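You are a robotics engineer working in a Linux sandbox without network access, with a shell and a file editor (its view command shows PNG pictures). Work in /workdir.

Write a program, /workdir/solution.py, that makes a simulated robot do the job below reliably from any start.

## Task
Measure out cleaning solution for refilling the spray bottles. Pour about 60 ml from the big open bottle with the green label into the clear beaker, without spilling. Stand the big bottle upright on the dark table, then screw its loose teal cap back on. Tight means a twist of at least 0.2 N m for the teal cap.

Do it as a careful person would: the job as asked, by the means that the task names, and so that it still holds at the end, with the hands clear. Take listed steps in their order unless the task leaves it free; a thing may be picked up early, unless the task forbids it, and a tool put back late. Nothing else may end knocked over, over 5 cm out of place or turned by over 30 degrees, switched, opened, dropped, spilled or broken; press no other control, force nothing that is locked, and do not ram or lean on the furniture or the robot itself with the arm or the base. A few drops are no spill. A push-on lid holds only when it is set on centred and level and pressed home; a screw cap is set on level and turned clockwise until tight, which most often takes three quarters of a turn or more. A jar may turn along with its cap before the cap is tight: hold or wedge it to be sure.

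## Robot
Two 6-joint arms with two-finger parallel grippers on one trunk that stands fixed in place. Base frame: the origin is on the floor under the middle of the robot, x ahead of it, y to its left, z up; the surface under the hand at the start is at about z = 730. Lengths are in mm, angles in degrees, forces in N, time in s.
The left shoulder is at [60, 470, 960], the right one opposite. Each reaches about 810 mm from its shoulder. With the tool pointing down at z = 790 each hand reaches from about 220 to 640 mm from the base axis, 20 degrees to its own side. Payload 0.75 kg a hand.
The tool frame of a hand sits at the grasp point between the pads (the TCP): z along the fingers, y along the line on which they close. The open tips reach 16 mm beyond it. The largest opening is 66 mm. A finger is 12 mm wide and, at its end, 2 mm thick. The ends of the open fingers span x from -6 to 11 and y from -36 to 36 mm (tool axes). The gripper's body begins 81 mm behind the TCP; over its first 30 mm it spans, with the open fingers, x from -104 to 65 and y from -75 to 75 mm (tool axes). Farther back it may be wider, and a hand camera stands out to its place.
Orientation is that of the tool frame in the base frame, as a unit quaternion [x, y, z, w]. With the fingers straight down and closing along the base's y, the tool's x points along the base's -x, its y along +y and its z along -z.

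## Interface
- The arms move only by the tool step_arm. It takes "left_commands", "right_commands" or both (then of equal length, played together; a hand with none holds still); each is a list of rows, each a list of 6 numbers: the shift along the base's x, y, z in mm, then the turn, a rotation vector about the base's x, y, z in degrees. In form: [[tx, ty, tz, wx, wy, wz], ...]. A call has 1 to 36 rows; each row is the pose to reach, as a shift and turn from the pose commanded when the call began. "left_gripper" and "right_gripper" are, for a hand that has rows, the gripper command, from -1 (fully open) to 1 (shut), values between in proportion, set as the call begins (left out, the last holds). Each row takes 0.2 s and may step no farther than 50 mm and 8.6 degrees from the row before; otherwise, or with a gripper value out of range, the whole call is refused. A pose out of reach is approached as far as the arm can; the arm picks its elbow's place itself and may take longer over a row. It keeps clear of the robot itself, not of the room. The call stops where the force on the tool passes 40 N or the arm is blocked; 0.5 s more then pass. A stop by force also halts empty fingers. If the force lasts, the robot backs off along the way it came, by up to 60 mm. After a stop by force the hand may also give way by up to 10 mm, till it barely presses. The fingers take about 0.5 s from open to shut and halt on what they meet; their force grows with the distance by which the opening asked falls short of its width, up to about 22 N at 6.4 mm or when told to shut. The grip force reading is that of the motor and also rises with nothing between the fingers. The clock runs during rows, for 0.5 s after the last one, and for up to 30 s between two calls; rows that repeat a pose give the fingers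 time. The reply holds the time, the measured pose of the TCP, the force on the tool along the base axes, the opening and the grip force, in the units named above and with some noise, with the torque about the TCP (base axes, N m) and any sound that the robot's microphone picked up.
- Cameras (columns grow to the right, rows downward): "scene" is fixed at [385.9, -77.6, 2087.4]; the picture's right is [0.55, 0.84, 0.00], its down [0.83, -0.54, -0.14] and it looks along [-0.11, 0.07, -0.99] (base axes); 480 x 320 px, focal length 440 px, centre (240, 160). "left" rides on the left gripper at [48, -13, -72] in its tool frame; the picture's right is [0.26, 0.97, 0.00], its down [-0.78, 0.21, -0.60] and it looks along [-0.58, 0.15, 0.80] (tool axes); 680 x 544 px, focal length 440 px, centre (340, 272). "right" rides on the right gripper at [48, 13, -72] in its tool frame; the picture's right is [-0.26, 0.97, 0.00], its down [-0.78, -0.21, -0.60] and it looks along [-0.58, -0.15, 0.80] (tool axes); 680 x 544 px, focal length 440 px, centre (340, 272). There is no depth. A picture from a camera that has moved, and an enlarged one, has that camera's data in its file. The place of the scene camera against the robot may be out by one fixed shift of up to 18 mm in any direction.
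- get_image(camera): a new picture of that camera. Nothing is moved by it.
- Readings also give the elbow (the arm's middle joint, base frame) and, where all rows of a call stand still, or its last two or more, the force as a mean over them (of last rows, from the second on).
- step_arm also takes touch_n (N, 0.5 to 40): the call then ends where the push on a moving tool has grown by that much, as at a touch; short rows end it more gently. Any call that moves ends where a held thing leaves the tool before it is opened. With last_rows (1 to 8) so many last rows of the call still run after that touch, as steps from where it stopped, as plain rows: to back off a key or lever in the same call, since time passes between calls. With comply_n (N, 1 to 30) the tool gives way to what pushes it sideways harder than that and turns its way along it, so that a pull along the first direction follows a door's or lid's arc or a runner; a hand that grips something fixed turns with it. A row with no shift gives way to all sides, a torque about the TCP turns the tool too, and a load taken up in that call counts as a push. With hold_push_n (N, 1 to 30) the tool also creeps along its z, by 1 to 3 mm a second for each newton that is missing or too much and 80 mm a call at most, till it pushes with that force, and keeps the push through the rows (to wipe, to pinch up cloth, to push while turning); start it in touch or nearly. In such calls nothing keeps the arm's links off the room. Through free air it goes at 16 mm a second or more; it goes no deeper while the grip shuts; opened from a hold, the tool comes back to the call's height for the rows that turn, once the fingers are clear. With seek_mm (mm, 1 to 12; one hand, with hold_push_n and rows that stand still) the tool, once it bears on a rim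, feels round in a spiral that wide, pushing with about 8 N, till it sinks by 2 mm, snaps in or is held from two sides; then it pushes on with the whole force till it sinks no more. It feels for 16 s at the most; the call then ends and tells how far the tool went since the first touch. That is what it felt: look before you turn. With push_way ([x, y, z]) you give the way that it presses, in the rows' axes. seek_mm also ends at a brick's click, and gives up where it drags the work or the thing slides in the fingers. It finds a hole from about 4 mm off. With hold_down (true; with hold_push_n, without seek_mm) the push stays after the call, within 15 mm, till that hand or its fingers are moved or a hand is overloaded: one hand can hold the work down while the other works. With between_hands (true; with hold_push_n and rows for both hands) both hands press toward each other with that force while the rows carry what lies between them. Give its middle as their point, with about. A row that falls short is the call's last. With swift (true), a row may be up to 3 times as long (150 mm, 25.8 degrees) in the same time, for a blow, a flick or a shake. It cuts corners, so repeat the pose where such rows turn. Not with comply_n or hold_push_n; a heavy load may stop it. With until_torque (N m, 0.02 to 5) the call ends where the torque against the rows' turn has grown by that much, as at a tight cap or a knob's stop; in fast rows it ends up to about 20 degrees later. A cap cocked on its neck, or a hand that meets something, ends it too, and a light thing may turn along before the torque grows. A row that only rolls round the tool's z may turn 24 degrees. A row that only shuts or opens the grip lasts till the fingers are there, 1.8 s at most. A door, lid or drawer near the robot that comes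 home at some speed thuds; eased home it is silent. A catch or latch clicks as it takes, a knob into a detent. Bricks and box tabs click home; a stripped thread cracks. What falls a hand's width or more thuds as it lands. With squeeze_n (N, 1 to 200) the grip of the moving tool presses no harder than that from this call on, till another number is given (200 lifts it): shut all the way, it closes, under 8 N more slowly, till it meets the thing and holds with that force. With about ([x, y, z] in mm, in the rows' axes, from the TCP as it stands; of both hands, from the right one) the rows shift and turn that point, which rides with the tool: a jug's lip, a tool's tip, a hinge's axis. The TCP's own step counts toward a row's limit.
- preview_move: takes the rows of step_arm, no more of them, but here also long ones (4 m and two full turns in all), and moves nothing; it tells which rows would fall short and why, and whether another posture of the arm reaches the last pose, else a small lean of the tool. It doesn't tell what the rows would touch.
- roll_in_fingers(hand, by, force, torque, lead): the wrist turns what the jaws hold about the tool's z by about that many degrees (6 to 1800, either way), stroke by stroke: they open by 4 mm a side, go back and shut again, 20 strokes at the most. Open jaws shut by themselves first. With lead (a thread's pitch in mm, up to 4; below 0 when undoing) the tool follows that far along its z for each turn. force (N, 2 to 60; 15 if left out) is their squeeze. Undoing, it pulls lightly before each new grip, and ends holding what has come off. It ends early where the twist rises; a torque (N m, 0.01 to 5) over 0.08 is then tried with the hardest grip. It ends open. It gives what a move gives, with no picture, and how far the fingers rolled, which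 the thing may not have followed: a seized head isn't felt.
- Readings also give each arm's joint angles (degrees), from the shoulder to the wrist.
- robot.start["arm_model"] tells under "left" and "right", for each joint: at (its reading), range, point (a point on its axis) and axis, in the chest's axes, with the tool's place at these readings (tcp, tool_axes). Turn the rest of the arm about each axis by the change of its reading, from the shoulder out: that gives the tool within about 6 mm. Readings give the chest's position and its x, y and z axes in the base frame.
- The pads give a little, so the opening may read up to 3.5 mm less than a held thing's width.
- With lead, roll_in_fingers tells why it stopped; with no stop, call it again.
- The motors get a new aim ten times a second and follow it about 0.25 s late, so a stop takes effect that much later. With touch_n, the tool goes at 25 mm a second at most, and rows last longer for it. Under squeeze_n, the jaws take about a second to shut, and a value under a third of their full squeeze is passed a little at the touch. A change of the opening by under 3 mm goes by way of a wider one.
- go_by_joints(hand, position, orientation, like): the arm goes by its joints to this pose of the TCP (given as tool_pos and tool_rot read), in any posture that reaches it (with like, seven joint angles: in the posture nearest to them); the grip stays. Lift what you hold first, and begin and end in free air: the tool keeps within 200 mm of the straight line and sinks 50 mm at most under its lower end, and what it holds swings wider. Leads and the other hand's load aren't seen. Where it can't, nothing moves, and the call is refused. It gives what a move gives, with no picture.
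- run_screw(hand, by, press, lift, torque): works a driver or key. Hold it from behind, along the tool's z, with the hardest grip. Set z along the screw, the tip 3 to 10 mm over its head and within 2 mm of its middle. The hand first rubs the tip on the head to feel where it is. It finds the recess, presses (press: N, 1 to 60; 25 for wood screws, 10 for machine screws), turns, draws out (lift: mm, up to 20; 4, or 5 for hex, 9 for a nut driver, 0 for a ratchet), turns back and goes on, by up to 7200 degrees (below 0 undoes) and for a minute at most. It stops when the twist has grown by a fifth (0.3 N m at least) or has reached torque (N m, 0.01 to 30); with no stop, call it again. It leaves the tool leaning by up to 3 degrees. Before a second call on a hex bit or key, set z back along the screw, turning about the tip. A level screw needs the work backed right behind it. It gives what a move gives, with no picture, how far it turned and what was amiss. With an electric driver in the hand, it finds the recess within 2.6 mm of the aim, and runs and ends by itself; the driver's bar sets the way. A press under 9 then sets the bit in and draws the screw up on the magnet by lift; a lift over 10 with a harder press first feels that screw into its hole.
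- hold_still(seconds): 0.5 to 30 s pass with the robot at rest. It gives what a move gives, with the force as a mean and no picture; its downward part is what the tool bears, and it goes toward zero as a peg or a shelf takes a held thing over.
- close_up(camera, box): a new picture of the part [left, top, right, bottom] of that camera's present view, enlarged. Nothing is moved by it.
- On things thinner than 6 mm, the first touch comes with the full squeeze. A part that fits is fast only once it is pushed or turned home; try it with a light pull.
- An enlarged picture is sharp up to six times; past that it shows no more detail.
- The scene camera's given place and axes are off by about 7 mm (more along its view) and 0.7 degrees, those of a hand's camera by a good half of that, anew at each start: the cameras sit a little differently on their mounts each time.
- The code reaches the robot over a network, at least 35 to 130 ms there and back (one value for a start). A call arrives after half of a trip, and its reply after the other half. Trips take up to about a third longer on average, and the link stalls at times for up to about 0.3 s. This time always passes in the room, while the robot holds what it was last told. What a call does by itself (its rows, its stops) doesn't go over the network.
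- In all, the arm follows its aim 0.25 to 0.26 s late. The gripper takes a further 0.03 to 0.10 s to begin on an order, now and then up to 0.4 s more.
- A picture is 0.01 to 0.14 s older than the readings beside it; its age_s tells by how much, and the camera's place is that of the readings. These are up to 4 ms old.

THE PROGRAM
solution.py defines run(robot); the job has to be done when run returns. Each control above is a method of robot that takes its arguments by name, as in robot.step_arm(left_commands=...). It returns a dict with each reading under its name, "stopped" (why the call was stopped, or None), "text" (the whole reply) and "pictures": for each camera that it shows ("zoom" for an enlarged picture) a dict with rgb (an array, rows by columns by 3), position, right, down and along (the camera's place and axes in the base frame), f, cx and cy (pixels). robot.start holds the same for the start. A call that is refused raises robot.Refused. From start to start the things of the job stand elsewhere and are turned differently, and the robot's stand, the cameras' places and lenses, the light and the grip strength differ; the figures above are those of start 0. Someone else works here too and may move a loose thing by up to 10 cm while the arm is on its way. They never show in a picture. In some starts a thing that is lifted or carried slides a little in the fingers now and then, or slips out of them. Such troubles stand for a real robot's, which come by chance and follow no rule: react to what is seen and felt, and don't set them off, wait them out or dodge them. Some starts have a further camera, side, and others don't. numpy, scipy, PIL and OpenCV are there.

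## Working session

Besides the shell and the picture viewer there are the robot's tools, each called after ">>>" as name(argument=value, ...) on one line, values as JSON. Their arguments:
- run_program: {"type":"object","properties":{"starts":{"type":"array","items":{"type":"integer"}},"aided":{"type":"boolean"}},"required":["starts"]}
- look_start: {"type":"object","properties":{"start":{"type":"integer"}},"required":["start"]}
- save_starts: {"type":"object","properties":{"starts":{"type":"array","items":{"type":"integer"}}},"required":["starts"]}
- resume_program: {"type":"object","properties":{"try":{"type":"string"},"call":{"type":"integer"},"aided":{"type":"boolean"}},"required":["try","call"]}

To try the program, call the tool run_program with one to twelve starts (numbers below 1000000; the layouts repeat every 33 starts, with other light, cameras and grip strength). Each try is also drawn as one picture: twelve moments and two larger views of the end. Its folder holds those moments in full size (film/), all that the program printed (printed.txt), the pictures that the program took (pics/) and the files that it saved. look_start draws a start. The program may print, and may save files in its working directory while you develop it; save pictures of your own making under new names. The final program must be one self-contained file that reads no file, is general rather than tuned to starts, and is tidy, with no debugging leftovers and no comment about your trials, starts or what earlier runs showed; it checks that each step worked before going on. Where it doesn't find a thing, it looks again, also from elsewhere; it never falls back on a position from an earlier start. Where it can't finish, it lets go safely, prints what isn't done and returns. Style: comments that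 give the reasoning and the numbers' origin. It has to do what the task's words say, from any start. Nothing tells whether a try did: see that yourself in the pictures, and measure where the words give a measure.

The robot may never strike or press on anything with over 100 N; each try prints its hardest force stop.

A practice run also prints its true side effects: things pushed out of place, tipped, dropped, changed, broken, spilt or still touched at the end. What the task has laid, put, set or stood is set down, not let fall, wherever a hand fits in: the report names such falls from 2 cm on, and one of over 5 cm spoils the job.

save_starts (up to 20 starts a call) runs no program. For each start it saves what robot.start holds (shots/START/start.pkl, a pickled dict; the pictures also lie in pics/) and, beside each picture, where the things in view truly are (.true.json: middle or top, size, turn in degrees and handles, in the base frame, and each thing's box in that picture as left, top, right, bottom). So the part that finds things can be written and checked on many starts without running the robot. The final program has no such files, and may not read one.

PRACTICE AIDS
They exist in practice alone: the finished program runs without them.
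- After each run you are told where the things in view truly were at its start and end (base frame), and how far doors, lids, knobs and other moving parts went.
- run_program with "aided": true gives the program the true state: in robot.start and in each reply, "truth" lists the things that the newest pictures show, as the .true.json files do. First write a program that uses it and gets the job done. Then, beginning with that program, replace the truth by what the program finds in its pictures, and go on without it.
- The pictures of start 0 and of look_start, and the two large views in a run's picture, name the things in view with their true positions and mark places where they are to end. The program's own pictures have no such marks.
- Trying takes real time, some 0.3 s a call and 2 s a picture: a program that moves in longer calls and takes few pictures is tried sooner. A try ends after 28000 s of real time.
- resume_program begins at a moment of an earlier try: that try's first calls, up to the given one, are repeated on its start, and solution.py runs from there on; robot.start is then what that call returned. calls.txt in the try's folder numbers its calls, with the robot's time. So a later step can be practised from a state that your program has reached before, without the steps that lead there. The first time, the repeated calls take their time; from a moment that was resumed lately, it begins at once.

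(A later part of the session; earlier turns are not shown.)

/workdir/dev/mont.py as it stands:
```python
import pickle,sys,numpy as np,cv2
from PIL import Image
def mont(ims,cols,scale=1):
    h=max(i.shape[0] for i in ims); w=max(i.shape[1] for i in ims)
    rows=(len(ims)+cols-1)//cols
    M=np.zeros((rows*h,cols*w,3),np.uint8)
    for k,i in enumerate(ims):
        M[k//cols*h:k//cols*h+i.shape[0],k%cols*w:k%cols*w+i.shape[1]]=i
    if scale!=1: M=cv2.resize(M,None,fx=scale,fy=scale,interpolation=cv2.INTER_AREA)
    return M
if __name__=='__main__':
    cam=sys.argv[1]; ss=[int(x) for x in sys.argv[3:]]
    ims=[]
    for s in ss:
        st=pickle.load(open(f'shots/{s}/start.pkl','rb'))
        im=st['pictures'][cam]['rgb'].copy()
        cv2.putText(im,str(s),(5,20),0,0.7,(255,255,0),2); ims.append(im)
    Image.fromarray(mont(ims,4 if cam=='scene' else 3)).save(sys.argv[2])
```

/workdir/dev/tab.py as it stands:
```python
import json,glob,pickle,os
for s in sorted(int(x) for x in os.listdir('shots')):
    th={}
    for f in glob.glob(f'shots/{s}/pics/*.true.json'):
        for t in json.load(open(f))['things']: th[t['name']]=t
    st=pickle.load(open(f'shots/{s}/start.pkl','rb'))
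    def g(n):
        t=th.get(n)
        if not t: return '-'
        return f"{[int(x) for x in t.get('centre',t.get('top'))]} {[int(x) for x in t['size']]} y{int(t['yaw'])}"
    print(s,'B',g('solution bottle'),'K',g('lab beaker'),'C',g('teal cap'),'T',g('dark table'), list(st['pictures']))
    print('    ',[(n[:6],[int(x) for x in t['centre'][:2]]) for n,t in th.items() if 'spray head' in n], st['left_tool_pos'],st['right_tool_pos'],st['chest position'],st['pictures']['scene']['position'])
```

View /tmp/a.png

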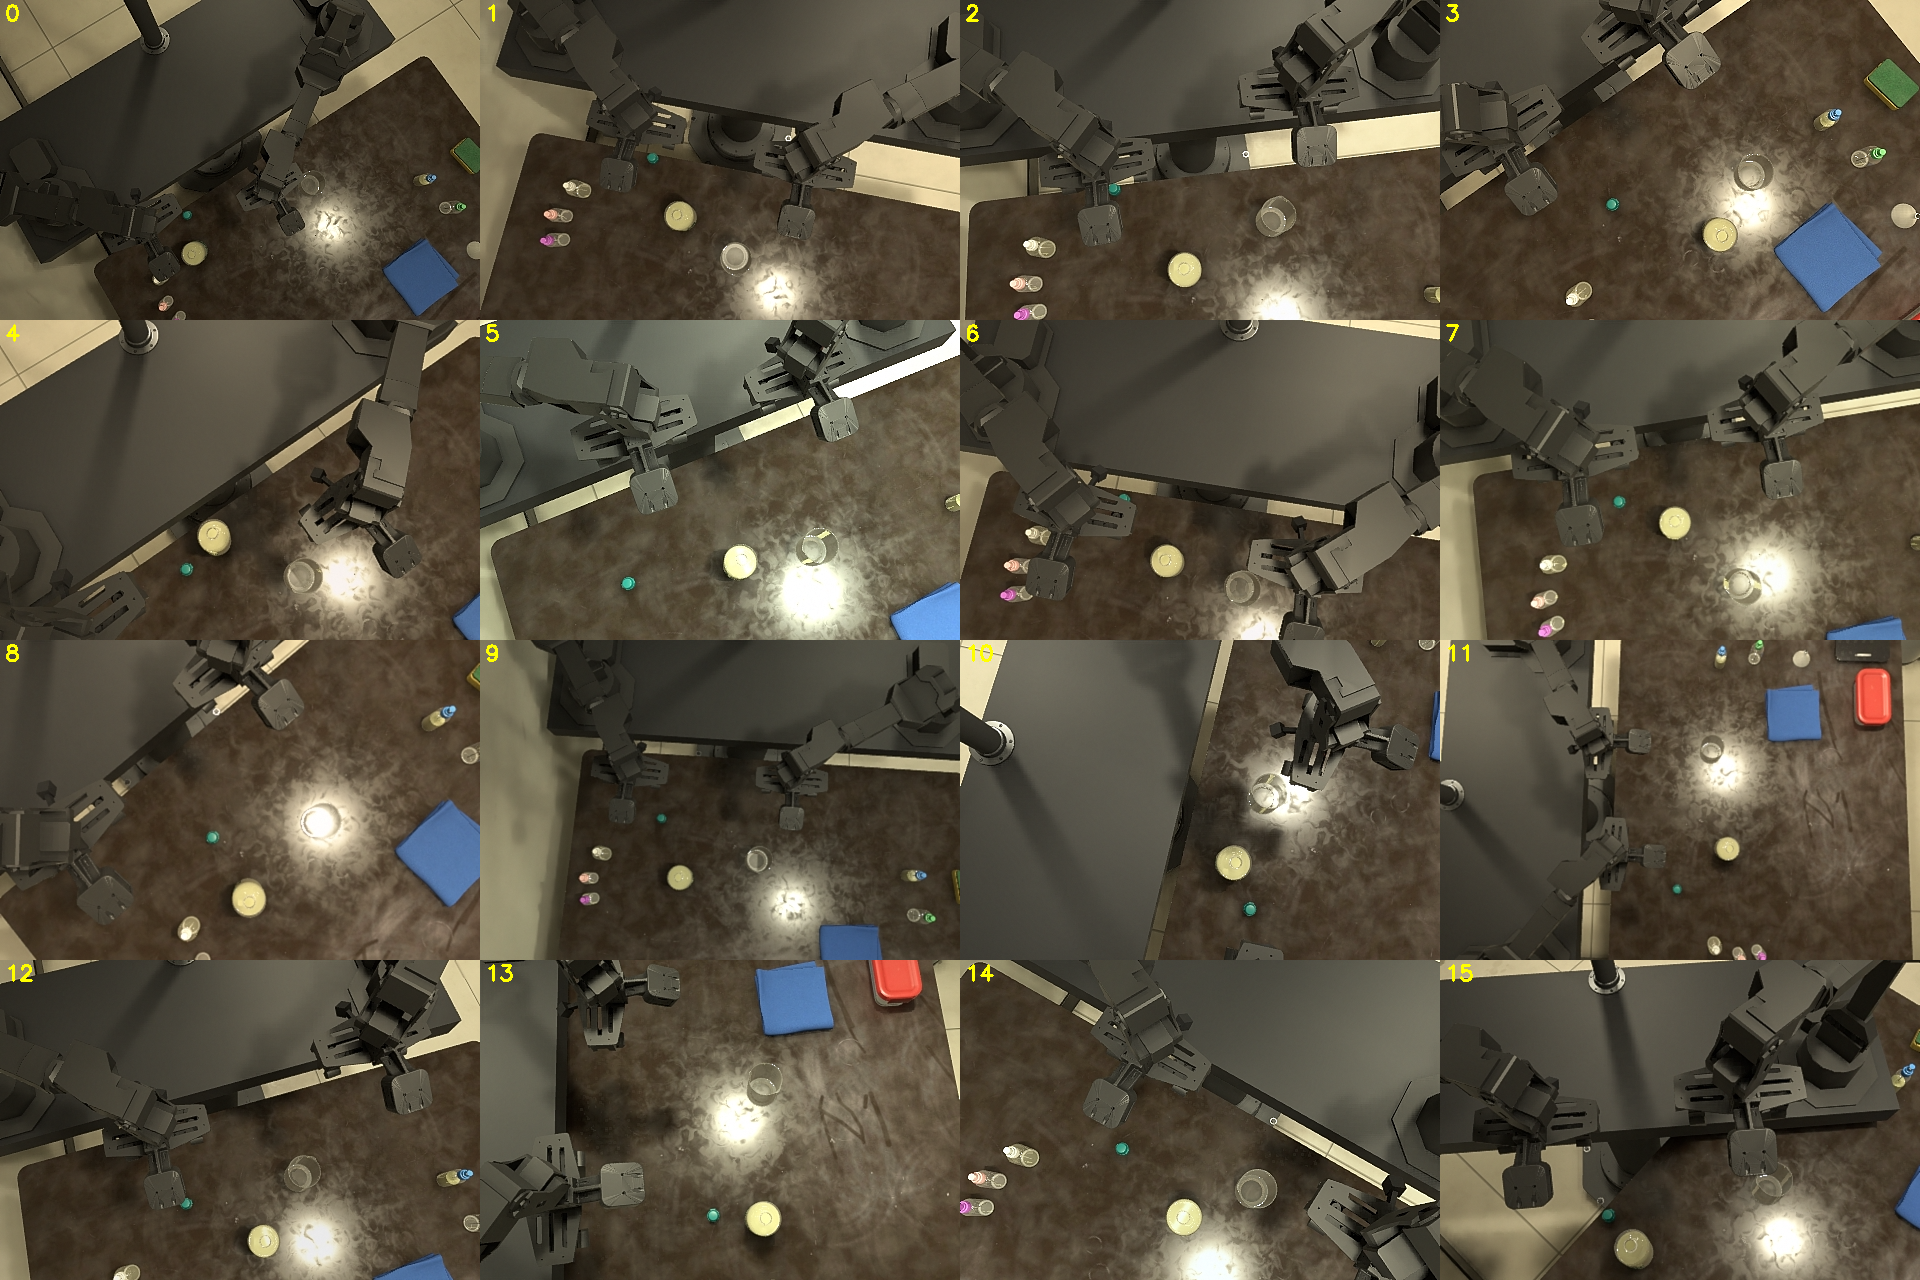

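View /tmp/c.png

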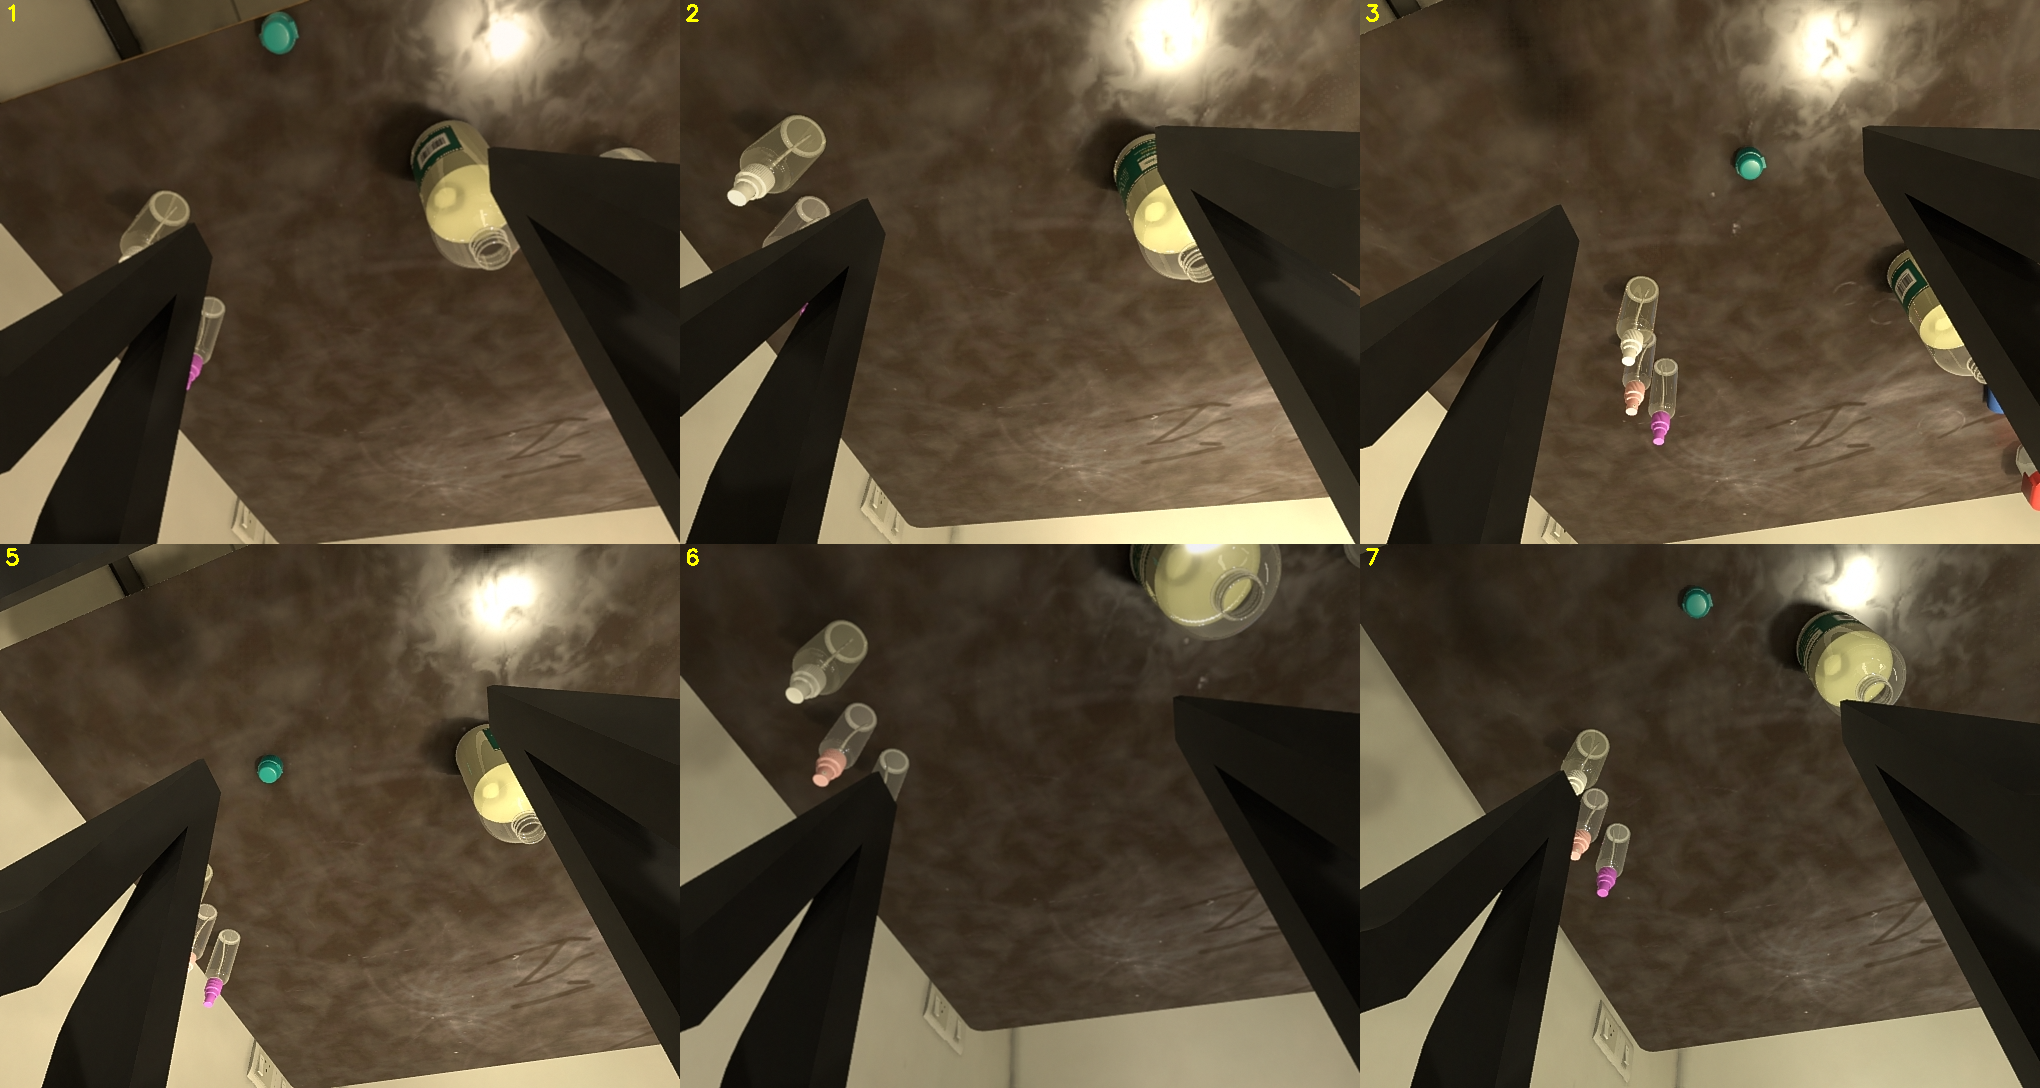

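```bash
cd /workdir
cat > dev/lib0.py <<'E'
import numpy as np, pickle, time
from scipy.spatial.transform import Rotation as Rot
def rv(v): return Rot.from_rotvec(np.radians(v)).as_matrix()
def torv(R): return np.degrees(Rot.from_matrix(R).as_rotvec())
def frame(yaw,pitch,roll=0):
    """tool z heads to yaw, pitch below horizontal; x down"""
    y,p=np.radians([yaw,pitch])
    z=np.array([np.cos(y)*np.cos(p),np.sin(y)*np.cos(p),-np.sin(p)])
    yy=np.array([-np.sin(y),np.cos(y),0]); x=np.cross(yy,z)
    return np.c_[x,yy,z]@rv([0,0,roll])
class Arm:
    def __init__(s,model,chest):
        s.at=np.array(model['at']); s.rng=np.array(model['range']); s.pt=np.array(model['point'])+chest
        s.ax=np.array(model['axis']); s.tcp=np.array(model['tcp'])+chest; s.R0=np.array(model['tool_axes']).T
    def fk(s,q,jac=False):
        R=np.eye(3); t=np.zeros(3); A=[];P=[]
        for i in range(7):
            A.append(R@s.ax[i]); P.append(R@s.pt[i]+t)
            Ri=rv(s.ax[i]*(q[i]-s.at[i])); t=t+R@(s.pt[i]-Ri@s.pt[i]); R=R@Ri
        p=R@s.tcp+t
        if jac:
            A=np.array(A);P=np.array(P)
            return p,R@s.R0,np.r_[np.cross(A,p-P).T*np.pi/180,A.T]
        return p,R@s.R0
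    def ik(s,p,R,q0):
        q=np.array(q0,float)
        for k in range(200):
            pp,RR,J=s.fk(q,True); e=np.r_[p-pp,3*torv(R@RR.T)]; J=J*np.array([1,1,1,3,3,3])[:,None]
            if np.linalg.norm(e)<0.05: break
            d=J.T@np.linalg.solve(J@J.T+0.05*np.eye(6),e); d*=min(1,10/np.abs(d).max())
            q=np.clip(q+d,s.rng[:,0],s.rng[:,1])
        return q,np.linalg.norm(e)
class X:
    def __init__(s,robot):
        s.r=robot; s.last=robot.start; s.log=[]; s.n=0
        s.arm={h:Arm(robot.start['arm_model'][h],np.array(robot.start['chest position'])) for h in('left','right')} if 'arm_model' in robot.start else None
    def call(s,name,**k):
        t=time.time(); o=getattr(s.r,name)(**k)
        if 'left_tool_pos' in o or 'right_tool_pos' in o: s.last={**s.last,**o}
        s.log.append((name,k,o)); 
        return o
    def pose(s,h): return np.array(s.last[h+'_tool_pos']),Rot.from_quat(s.last[h+'_tool_rot']).as_matrix()
    def q(s,h): return np.array(s.last[h+'_joint angles'])
    def move(s,h,d,w=(0,0,0),step=30,astep=7,hold=0,**k):
        d=np.array(d,float);w=np.array(w,float)
        n=int(max(1,np.ceil(np.linalg.norm(d)/step),np.ceil(np.linalg.norm(w)/astep)))
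        rows=[list(np.r_[d,w]*i/n) for i in range(1,n+1)]; rows+= [rows[-1]]*hold
        if 'grip' in k: k[h+'_gripper']=k.pop('grip')
        return s.call('step_arm',**{h+'_commands':rows},**k)
    def goto(s,h,p,R=None,**k):
        p0,R0=s.pose(h)
        return s.move(h,np.array(p)-p0,torv(R@R0.T) if R is not None else (0,0,0),**k)
    def joints(s,h,p,R,like=None):
        k={} if like is None else {'like':[float(x) for x in like]}
        return s.call('go_by_joints',hand=h,position=[float(x) for x in p],orientation=[float(x) for x in Rot.from_matrix(R).as_quat()],**k)
    def show(s,h,tag=''):
        o=s.last; print(tag,h,'t',o['time_s'],o[h+'_tool_pos'],np.round(torv(s.pose(h)[1]),1),'q',o[h+'_joint angles'],'F',o[h+'_wrist_force'],'T',o[h+'_torque'],'w',o[h+'_width'],o[h+'_gripper_force'],o['stopped'])
    def save(s): pickle.dump(s.log,open('log.pkl','wb'))
E
cat > solution.py <<'E'
import sys; sys.path.insert(0,'/workdir/dev')
from lib0 import *
def run(robot):
    x=X(robot)
    try: go(x)
    finally: x.save()
def go(x):
    import os; print(os.getcwd())
    T={t['name']:t for t in x.r.start['truth']} if isinstance(x.r.start['truth'],list) else x.r.start['truth']
    print(str(T)[:600])
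    B=np.array([444,-92,808.]);K=np.array([514,50,777.]);C=np.array([313,-200,740.])
    t=time.time();o=x.move('right',[0,-50,0]); print(time.time()-t,o.keys(),o['pictures'].keys()); print(o['text'])
    t=time.time();o=x.call('get_image',camera='right'); print(time.time()-t,o.keys()); print(o['text'])
    t=time.time();o=x.call('close_up',camera='scene',box=[160,180,240,260]); print(time.time()-t,o.keys(),{k:(v if k!='rgb' else v.shape) for k,v in o['pictures']['zoom'].items()}); print(o['text'])
    o=x.call('close_up',camera='scene',box=[215,217,295,297])
    o=x.call('close_up',camera='scene',box=[132,118,212,198])
    # left hand looks at the beaker, right hand at the bottle, from the side
    for h,P,sy in(('right',B,-470),('left',K,470)):
        yaw=np.degrees(np.arctan2(P[1]-sy,P[0]-60))
        for pitch,dist,z in((45,130,900),(35,130,850),(35,70,850),(15,130,830),(15,70,820)):
            R=frame(yaw,pitch); p=np.r_[P[:2]-dist*np.array([np.cos(np.radians(yaw)),np.sin(np.radians(yaw))]),z]
            o=x.goto(h,p,R,hold=2); x.show(h,str(np.round(p)))
            x.call('get_image',camera=h)
E
```

```text
(no output)
```

>>> run_program(starts=[1], aided=true)

```text
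start 1: the program ran to its end; ended at 14 s after 25 calls; force stops 0; side effects: none; picture: runs/004_start1/film.png
truly, at the start (base frame, mm): solution bottle middle [444.0, -92.0, 808.0], turned 36.0 degrees; lab beaker middle [514.0, 50.0, 777.0], turned -165.0 degrees; dark table top [750.0, 92.0, 730.0], turned 180.0 degrees; flip lid of the solution bottle middle [313.0, -200.0, 750.0], turned to -0.0 degrees (shut 0.0, open 150.0); teal cap middle [313.0, -200.0, 740.0], turned 180.0 degrees; white spray button middle [426.0, -355.0, 839.0], slid to -0.0 (shut 0.0, open 5.0); white spray head middle [426.0, -355.0, 807.0], turned 70.0 degrees; pink spray button middle [496.0, -381.0, 837.0], slid to -0.0 (shut 0.0, open 5.0); white-topped spray bottle middle [426.0, -355.0, 777.0], turned 70.0 degrees; dip tube of the white head middle [425.0, -351.0, 756.0], turned to -0.1 degrees (shut -32.0, open 32.0); pink spray head middle [496.0, -381.0, 805.0], turned -140.0 degrees; purple spray button middle [553.0, -373.0, 837.0], slid to -0.0 (shut 0.0, open 5.0); purple spray head middle [553.0, -373.0, 805.0], turned -30.0 degrees; pink-topped spray bottle middle [496.0, -381.0, 776.0], turned -140.0 degrees; purple-topped spray bottle middle [553.0, -373.0, 776.0], turned -30.0 degrees; dip tube of the purple head middle [549.0, -375.0, 756.0], turned to -0.1 degrees (shut -32.0, open 32.0)
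truly, at the end (base frame, mm): solution bottle middle [444.0, -92.0, 808.0], turned 36.0 degrees; lab beaker middle [514.0, 50.0, 777.0], turned -165.0 degrees; dark table top [750.0, 92.0, 730.0], turned 180.0 degrees; flip lid of the solution bottle middle [313.0, -200.0, 750.0], turned to -0.0 degrees (shut 0.0, open 150.0); teal cap middle [313.0, -200.0, 740.0], turned 180.0 degrees; white spray button middle [426.0, -355.0, 839.0], slid to -0.0 (shut 0.0, open 5.0); white spray head middle [426.0, -355.0, 807.0], turned 70.0 degrees; white-topped spray bottle middle [426.0, -355.0, 777.0], turned 70.0 degrees; pink spray button middle [496.0, -381.0, 837.0], slid to -0.0 (shut 0.0, open 5.0); pink spray head middle [496.0, -381.0, 805.0], turned -140.0 degrees; pink-topped spray bottle middle [496.0, -381.0, 776.0], turned -140.0 degrees; purple spray button middle [553.0, -373.0, 837.0], slid to -0.0 (shut 0.0, open 5.0); purple spray head middle [553.0, -373.0, 805.0], turned -30.0 degrees; purple-topped spray bottle middle [553.0, -373.0, 776.0], turned -30.0 degrees
truly, parts that move: flip lid of the solution bottle turns from 0 (shut) to 150 (open) degrees: -0 at the start, -0 to -0 on the way, -0 at the end; white spray button slides from 0 (shut) to 5 (open) mm: -0 at the start, -0 to -0 on the way, -0 at the end; pink spray button slides from 0 (shut) to 5 (open) mm: -0 at the start, -0 to -0 on the way, -0 at the end; dip tube of the white head turns from -32 (shut) to 32 (open) degrees: -0.1 at the start, -0.1 to -0.1 on the way, -0.1 at the end; purple spray button slides from 0 (shut) to 5 (open) mm: -0 at the start, -0 to -0 on the way, -0 at the end; dip tube of the purple head turns from -32 (shut) to 32 (open) degrees: -0.1 at the start, -0.1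 to -0.1 on the way, -0.1 at the end; dip tube of the pink head turns from -32 (shut) to 32 (open) degrees: -0.1 at the start, -0.1 to -0.1 on the way, -0.1 at the end
: [46.4, 4.7, 0.0, 90.7, -0.1, 86.2, 46.3]
right_elbow: [116.2, -407.9, 1255.6]
right joints allow a turn about the tool's z of: [130.0, -220.0]
chest position: [0.1, 0.1, 959.9]
chest axes: [[1.0, 0.0, 0.0], [0.0, 1.0, 0.0], [0.0, 0.0, 1.0]]
0.5715079307556152 dict_keys(['stopped', 'text', 'taken', 'truth', 'pictures'])
taken
0.2605006694793701 dict_keys(['stopped', 'text', '4.00 times; it has an f, cx and cy of its own', 'truth', 'pictures']) {'position': array([ 451.6,    0. , 1706.2]), 'right': array([-0.1907,  0.9817,  0.    ]), 'down': array([ 0.9634,  0.1871, -0.1922]), 'along': array([-0.1886, -0.0366, -0.9814]), 'f': 1528.7, 'cx': 400.0, 'cy': -80.0, 'age_s': 0.039, 'rgb': (320, 480, 3)}
4.00 times; it has an f, cx and cy of its own
[ 351. -183.  900.] right t 3.9 [348.2, -189.0, 917.9] [-51.8 127.7  22.8] q [43.4, -3.4, 0.0, 135.8, 28.1, 3.8, -28.1] F [2.4, -1.3, 4.6] T [-0.14, 0.27, 0.15] w 65.9 0.0 None
[ 351. -183.  850.] right t 4.8 [348.8, -189.3, 916.0] [-51.  127.8  22.9] q [43.3, -3.1, 0.0, 136.1, 33.3, 3.1, -32.8] F [3.2, -1.5, 4.7] T [-0.14, 0.23, 0.19] w 65.9 0.1 None
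[ 394. -141.  850.] right t 5.6 [348.8, -189.2, 912.7] [-51.  127.9  22.9] q [43.3, -2.6, 0.0, 136.2, 38.6, 2.7, -38.0] F [-2.8, -4.9, 3.1] T [-0.12, 0.26, 0.2] w 65.9 0.1 None
[ 351. -183.  830.] right t 6.4 [348.8, -189.2, 912.7] [-50.9 128.   22.9] q [43.3, -2.6, 0.0, 136.2, 38.7, 2.7, -38.0] F [-2.2, -4.6, 3.7] T [-0.1, 0.24, 0.24] w 65.9 0.1 None
[ 394. -141.  820.] right t 7.2 [348.9, -189.3, 912.6] [-50.9 128.   22.9] q [43.3, -2.6, 0.0, 136.2, 38.7, 2.7, -38.0] F [-2.6, -3.9, 4.3] T [-0.06, 0.25, 0.22] w 65.9 0.1 None
[419. 138. 900.] left t 10.4 [416.0, 138.2, 907.4] [ 50.6 126.9 -21.9] q [42.4, 11.2, 0.0, 119.3, 18.1, 4.5, -18.6] F [0.8, 0.6, 5.1] T [0.21, 0.24, -0.08] w 66.1 0.1 None
[419. 138. 850.] left t 11.3 [418.0, 139.3, 903.0] [ 49.5 126.2 -21.8] q [42.4, 11.8, 0.0, 120.0, 23.9, 2.1, -24.0] F [2.2, 0.4, 5.7] T [0.18, 0.28, -0.18] w 66.1 0.1 None
[463.  98. 850.] left t 12.1 [419.2, 139.2, 899.0] [ 49.4 126.3 -21.7] q [42.4, 12.5, 0.0, 120.0, 25.5, 1.5, -25.6] F [-1.4, 2.8, 5.4] T [0.18, 0.24, -0.13] w 66.1 0.0 None
[419. 138. 830.] left t 12.9 [419.1, 139.2, 898.8] [ 49.4 126.3 -21.7] q [42.4, 12.5, 0.0, 120.0, 25.5, 1.4, -25.6] F [-1.1, 3.5, 5.0] T [0.18, 0.28, -0.2] w 66.1 0.0 None
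[463.  98. 820.] left t 13.8 [419.1, 139.2, 898.7] [ 49.4 126.3 -21.7] q [42.4, 12.5, 0.0, 120.0, 25.5, 1.4, -25.6] F [-0.8, 2.6, 4.4] T [0.13, 0.25, -0.13] w 66.1 0.0 None
```

```bash
cd /workdir/runs/004_start1; ls . pics film; head -30 printed.txt | cut -c1-400; cat calls.txt | cut -c1-200 | head -30; python3 -c "
import pickle
L=pickle.load(open('log.pkl','rb'))
for n,k,o in L[5:10]: print(n,o['text'])"
```

```text
.:
calls.txt
film
film.png
log.pkl
pics
printed.txt
solution.py

film:
00_0s.png
01_0s.png
02_6s.png
03_6s.png
04_6s.png
05_6s.png
06_11s.png
07_11s.png
08_11s.png
09_11s.png
10_14s.png
11_14s.png

pics:
000_left.json
000_left.png
000_right.json
000_right.png
000_scene.json
000_scene.png
002_right.json
002_right.png
003_zoom.json
003_zoom.png
004_zoom.json
004_zoom.png
005_zoom.json
005_zoom.png
007_right.json
007_right.png
009_right.json
009_right.png
012_right.json
012_right.png
014_right.json
014_right.png
016_right.json
016_right.png
018_left.json
018_left.png
021_left.json
021_left.png
023_left.json
023_left.png
025_left.json
025_left.png
027_left.json
027_left.png
/workdir/runs/004_start1
{'solution bottle': {'name': 'solution bottle', 'centre': [444.0, -92.0, 808.0], 'size': [64.0, 64.0, 156.0], 'yaw': 36.0, 'tilt': 0, 'foot_top_z': [730.0, 885.0]}, 'lab beaker': {'name': 'lab beaker', 'centre': [514.0, 50.0, 777.0], 'size': [75.0, 71.0, 95.0], 'yaw': -165.0, 'tilt': 0, 'foot_top_z': [730.0, 825.0]}, 'dark table': {'name': 'dark table', 'top': [750.0, 92.0, 730.0], 'size': [860.0,
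0.4863884449005127 dict_keys(['stopped', 'text', 'time_s', 'left_tool_pos', 'left_tool_rot', 'left_wrist_force', 'left_torque', 'left_width', 'left_gripper_force', 'left_joint angles', 'left_elbow', 'right_tool_pos', 'right_tool_rot', 'right_wrist_force', 'right_torque', 'right_width', 'right_gripper_force', 'right_joint angles', 'right_elbow', "right joints allow a turn about the tool's z of", 'c
time_s: 1.0
left_tool_pos: [334.6, 115.5, 1031.0]
left_tool_rot: [0.001, 1.0, 0.004, -0.004]
left_wrist_force: [-2.7, 3.3, -3.3]
left_torque: [-0.18, -0.19, -0.02]
left_width: 66.1
left_gripper_force: 0.1
left_joint angles: [52.2, 18.3, 0.0, 70.8, 0.0, 91.6, 52.1]
left_elbow: [154.2, 352.1, 1225.7]
right_tool_pos: [320.4, -197.3, 1026.1]
right_tool_rot: [0.0, 1.0, -0.011, -0.009]
right_wrist_force: [11.0, 12.3, 3.5]
right_torque: [-0.14, 0.3, -0.02]
right_width: 65.9
right_gripper_force: 0.1
right_joint angles: [46.4, 4.7, 0.0, 90.7, -0.1, 86.2, 46.3]
right_elbow: [116.2, -407.9, 1255.6]
right joints allow a turn about the tool's z of: [130.0, -220.0]
chest position: [0.1, 0.1, 959.9]
chest axes: [[1.0, 0.0, 0.0], [0.0, 1.0, 0.0], [0.0, 0.0, 1.0]]
0.5715079307556152 dict_keys(['stopped', 'text', 'taken', 'truth', 'pictures'])
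taken
0.2605006694793701 dict_keys(['stopped', 'text', '4.00 times; it has an f, cx and cy of its own', 'truth', 'pictures']) {'position': array([ 451.6,    0. , 1706.2]), 'right': array([-0.1907,  0.9817,  0.    ]), 'down': array([ 0.9634,  0.1871, -0.1922]), 'along': array([-0.1886, -0.0366, -0.9814]), 'f': 1528.7, 'cx': 400.0, 'cy': -80.0, 'age_s': 0.039, 'rgb': (320, 480, 3)}
4.00 times; it has an f, cx and cy of its own
[ 351. -183.  900.] right t 3.9 [348.2, -189.0, 917.9] [-51.8 127.7  22.8] q [43.4, -3.4, 0.0, 135.8, 28.1, 3.8, -28.1] F [2.4, -1.3, 4.6] T [-0.14, 0.27, 0.15] w 65.9 0.0 None
[ 351. -183.  850.] right t 4.8 [348.8, -189.3, 916.0] [-51.  127.8  22.9] q [43.3, -3.1, 0.0, 136.1, 33.3, 3.1, -32.8] F [3.2, -1.5, 4.7] T [-0.14, 0.23, 0.19] w 65.9 0.1 None
[ 394. -141.  850.] right t 5.6 [348.8, -189.2, 912.7] [-51.  127.9  22.9] q [43.3, -2.6, 0.0, 136.2, 38.6, 2.7, -38.0] F [-2.8, -4.9, 3.1] T [-0.12, 0.26, 0.2] w 65.9 0.1 None
1 1.0 s step_arm
2 1.1 s get_image
3 1.1 s close_up
4 1.2 s close_up
5 1.2 s close_up
6 3.9 s step_arm
7 3.9 s get_image
8 4.8 s step_arm
9 4.8 s get_image
10 5.6 s step_arm
11 5.7 s get_image
12 6.4 s step_arm
13 6.5 s get_image
14 7.2 s step_arm
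15 7.3 s get_image
16 10.4 s step_arm
17 10.4 s get_image
18 11.3 s step_arm
19 11.4 s get_image
20 12.1 s step_arm
21 12.2 s get_image
22 12.9 s step_arm
23 13.0 s get_image
24 13.8 s step_arm
25 13.8 s get_image
step_arm time_s: 3.9
left_tool_pos: [334.7, 115.5, 1031.2]
left_tool_rot: [0.001, 1.0, 0.004, -0.004]
left_wrist_force: [-2.2, 2.6, -1.8]
left_torque: [-0.2, -0.17, 0.03]
left_width: 66.1
left_gripper_force: 0.1
left_joint angles: [52.2, 18.3, 0.0, 70.7, 0.0, 91.6, 52.1]
left_elbow: [154.2, 352.1, 1225.7]
right_tool_pos: [348.2, -189.0, 917.9]
right_tool_rot: [-0.348, 0.858, 0.153, 0.345]
right_wrist_force: [2.4, -1.3, 4.6]
right_torque: [-0.14, 0.27, 0.15]
right_width: 65.9
right_gripper_force: 0.0
right_joint angles: [43.4, -3.4, 0.0, 135.8, 28.1, 3.8, -28.1]
right_elbow: [91.4, -442.6, 1261.3]
right hand out of reach, approached as far as the arm can: row 10 (row 10: the arm can't take that pose from this posture; short by 5.0 mm and 2.0 degrees)
right joints allow a turn about the tool's z of: [230.0, -150.0]
chest position: [0.1, 0.1, 959.9]
chest axes: [[1.0, 0.0, 0.0], [0.0, 1.0, 0.0], [0.0, 0.0, 1.0]]
get_image taken
step_arm time_s: 4.8
left_tool_pos: [334.7, 115.4, 1031.2]
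left_tool_rot: [0.001, 1.0, 0.004, -0.004]
left_wrist_force: [-2.3, 2.6, -2.0]
left_torque: [-0.15, -0.16, 0.03]
left_width: 66.1
left_gripper_force: 0.0
left_joint angles: [52.2, 18.3, 0.0, 70.7, 0.0, 91.6, 52.1]
left_elbow: [154.2, 352.1, 1225.7]
right_tool_pos: [348.8, -189.3, 916.0]
right_tool_rot: [-0.343, 0.86, 0.154, 0.346]
right_wrist_force: [3.2, -1.5, 4.7]
right_torque: [-0.14, 0.23, 0.19]
right_width: 65.9
right_gripper_force: 0.1
right_joint angles: [43.3, -3.1, 0.0, 136.1, 33.3, 3.1, -32.8]
right_elbow: [90.4, -438.9, 1263.8]
right hand out of reach, approached as far as the arm can: row 1 (row 1: the arm can't take that pose from this posture; short by 22.0 mm and 3.0 degrees)
right joints allow a turn about the tool's z of: [240.0, -150.0]
chest position: [0.1, 0.1, 959.9]
chest axes: [[1.0, 0.0, 0.0], [0.0, 1.0, 0.0], [0.0, 0.0, 1.0]]
get_image taken
step_arm time_s: 5.6
left_tool_pos: [334.7, 115.4, 1031.2]
left_tool_rot: [0.001, 1.0, 0.004, -0.004]
left_wrist_force: [-3.2, 2.1, -1.6]
left_torque: [-0.14, -0.13, 0.03]
left_width: 66.1
left_gripper_force: 0.0
left_joint angles: [52.2, 18.3, 0.0, 70.7, 0.0, 91.6, 52.1]
left_elbow: [154.2, 352.1, 1225.7]
right_tool_pos: [348.8, -189.2, 912.7]
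right_tool_rot: [-0.343, 0.86, 0.154, 0.345]
right_wrist_force: [-2.8, -4.9, 3.1]
right_torque: [-0.12, 0.26, 0.2]
right_width: 65.9
right_gripper_force: 0.1
right_joint angles: [43.3, -2.6, 0.0, 136.2, 38.6, 2.7, -38.0]
right_elbow: [93.9, -439.0, 1262.5]
right hand out of reach, approached as far as the arm can: row 1 (row 1: the arm can't take that pose from this posture; short by 21.0 mm and 2.0 degrees)
right joints allow a turn about the tool's z of: [250.0, -150.0]
chest position: [0.1, 0.1, 959.9]
chest axes: [[1.0, 0.0, 0.0], [0.0, 1.0, 0.0], [0.0, 0.0, 1.0]]
```

```bash
cd /workdir; cat > dev/m.py <<'E'
import sys,numpy as np,cv2
from PIL import Image
from mont import mont
# usage: m.py out cols scale files...
ims=[]
for f in sys.argv[4:]:
    im=np.array(Image.open(f).convert('RGB')); cv2.putText(im,f.split('/')[-1][:-4],(5,20),0,0.6,(255,255,0),2); ims.append(im)
Image.fromarray(mont(ims,int(sys.argv[2]),float(sys.argv[3]))).save(sys.argv[1])
E
cd runs/004_start1/pics; python3 /workdir/dev/m.py /tmp/a.png 3 1 003_zoom.png 004_zoom.png 005_zoom.png 007_right.png 018_left.png
```

```text
(no output)
```

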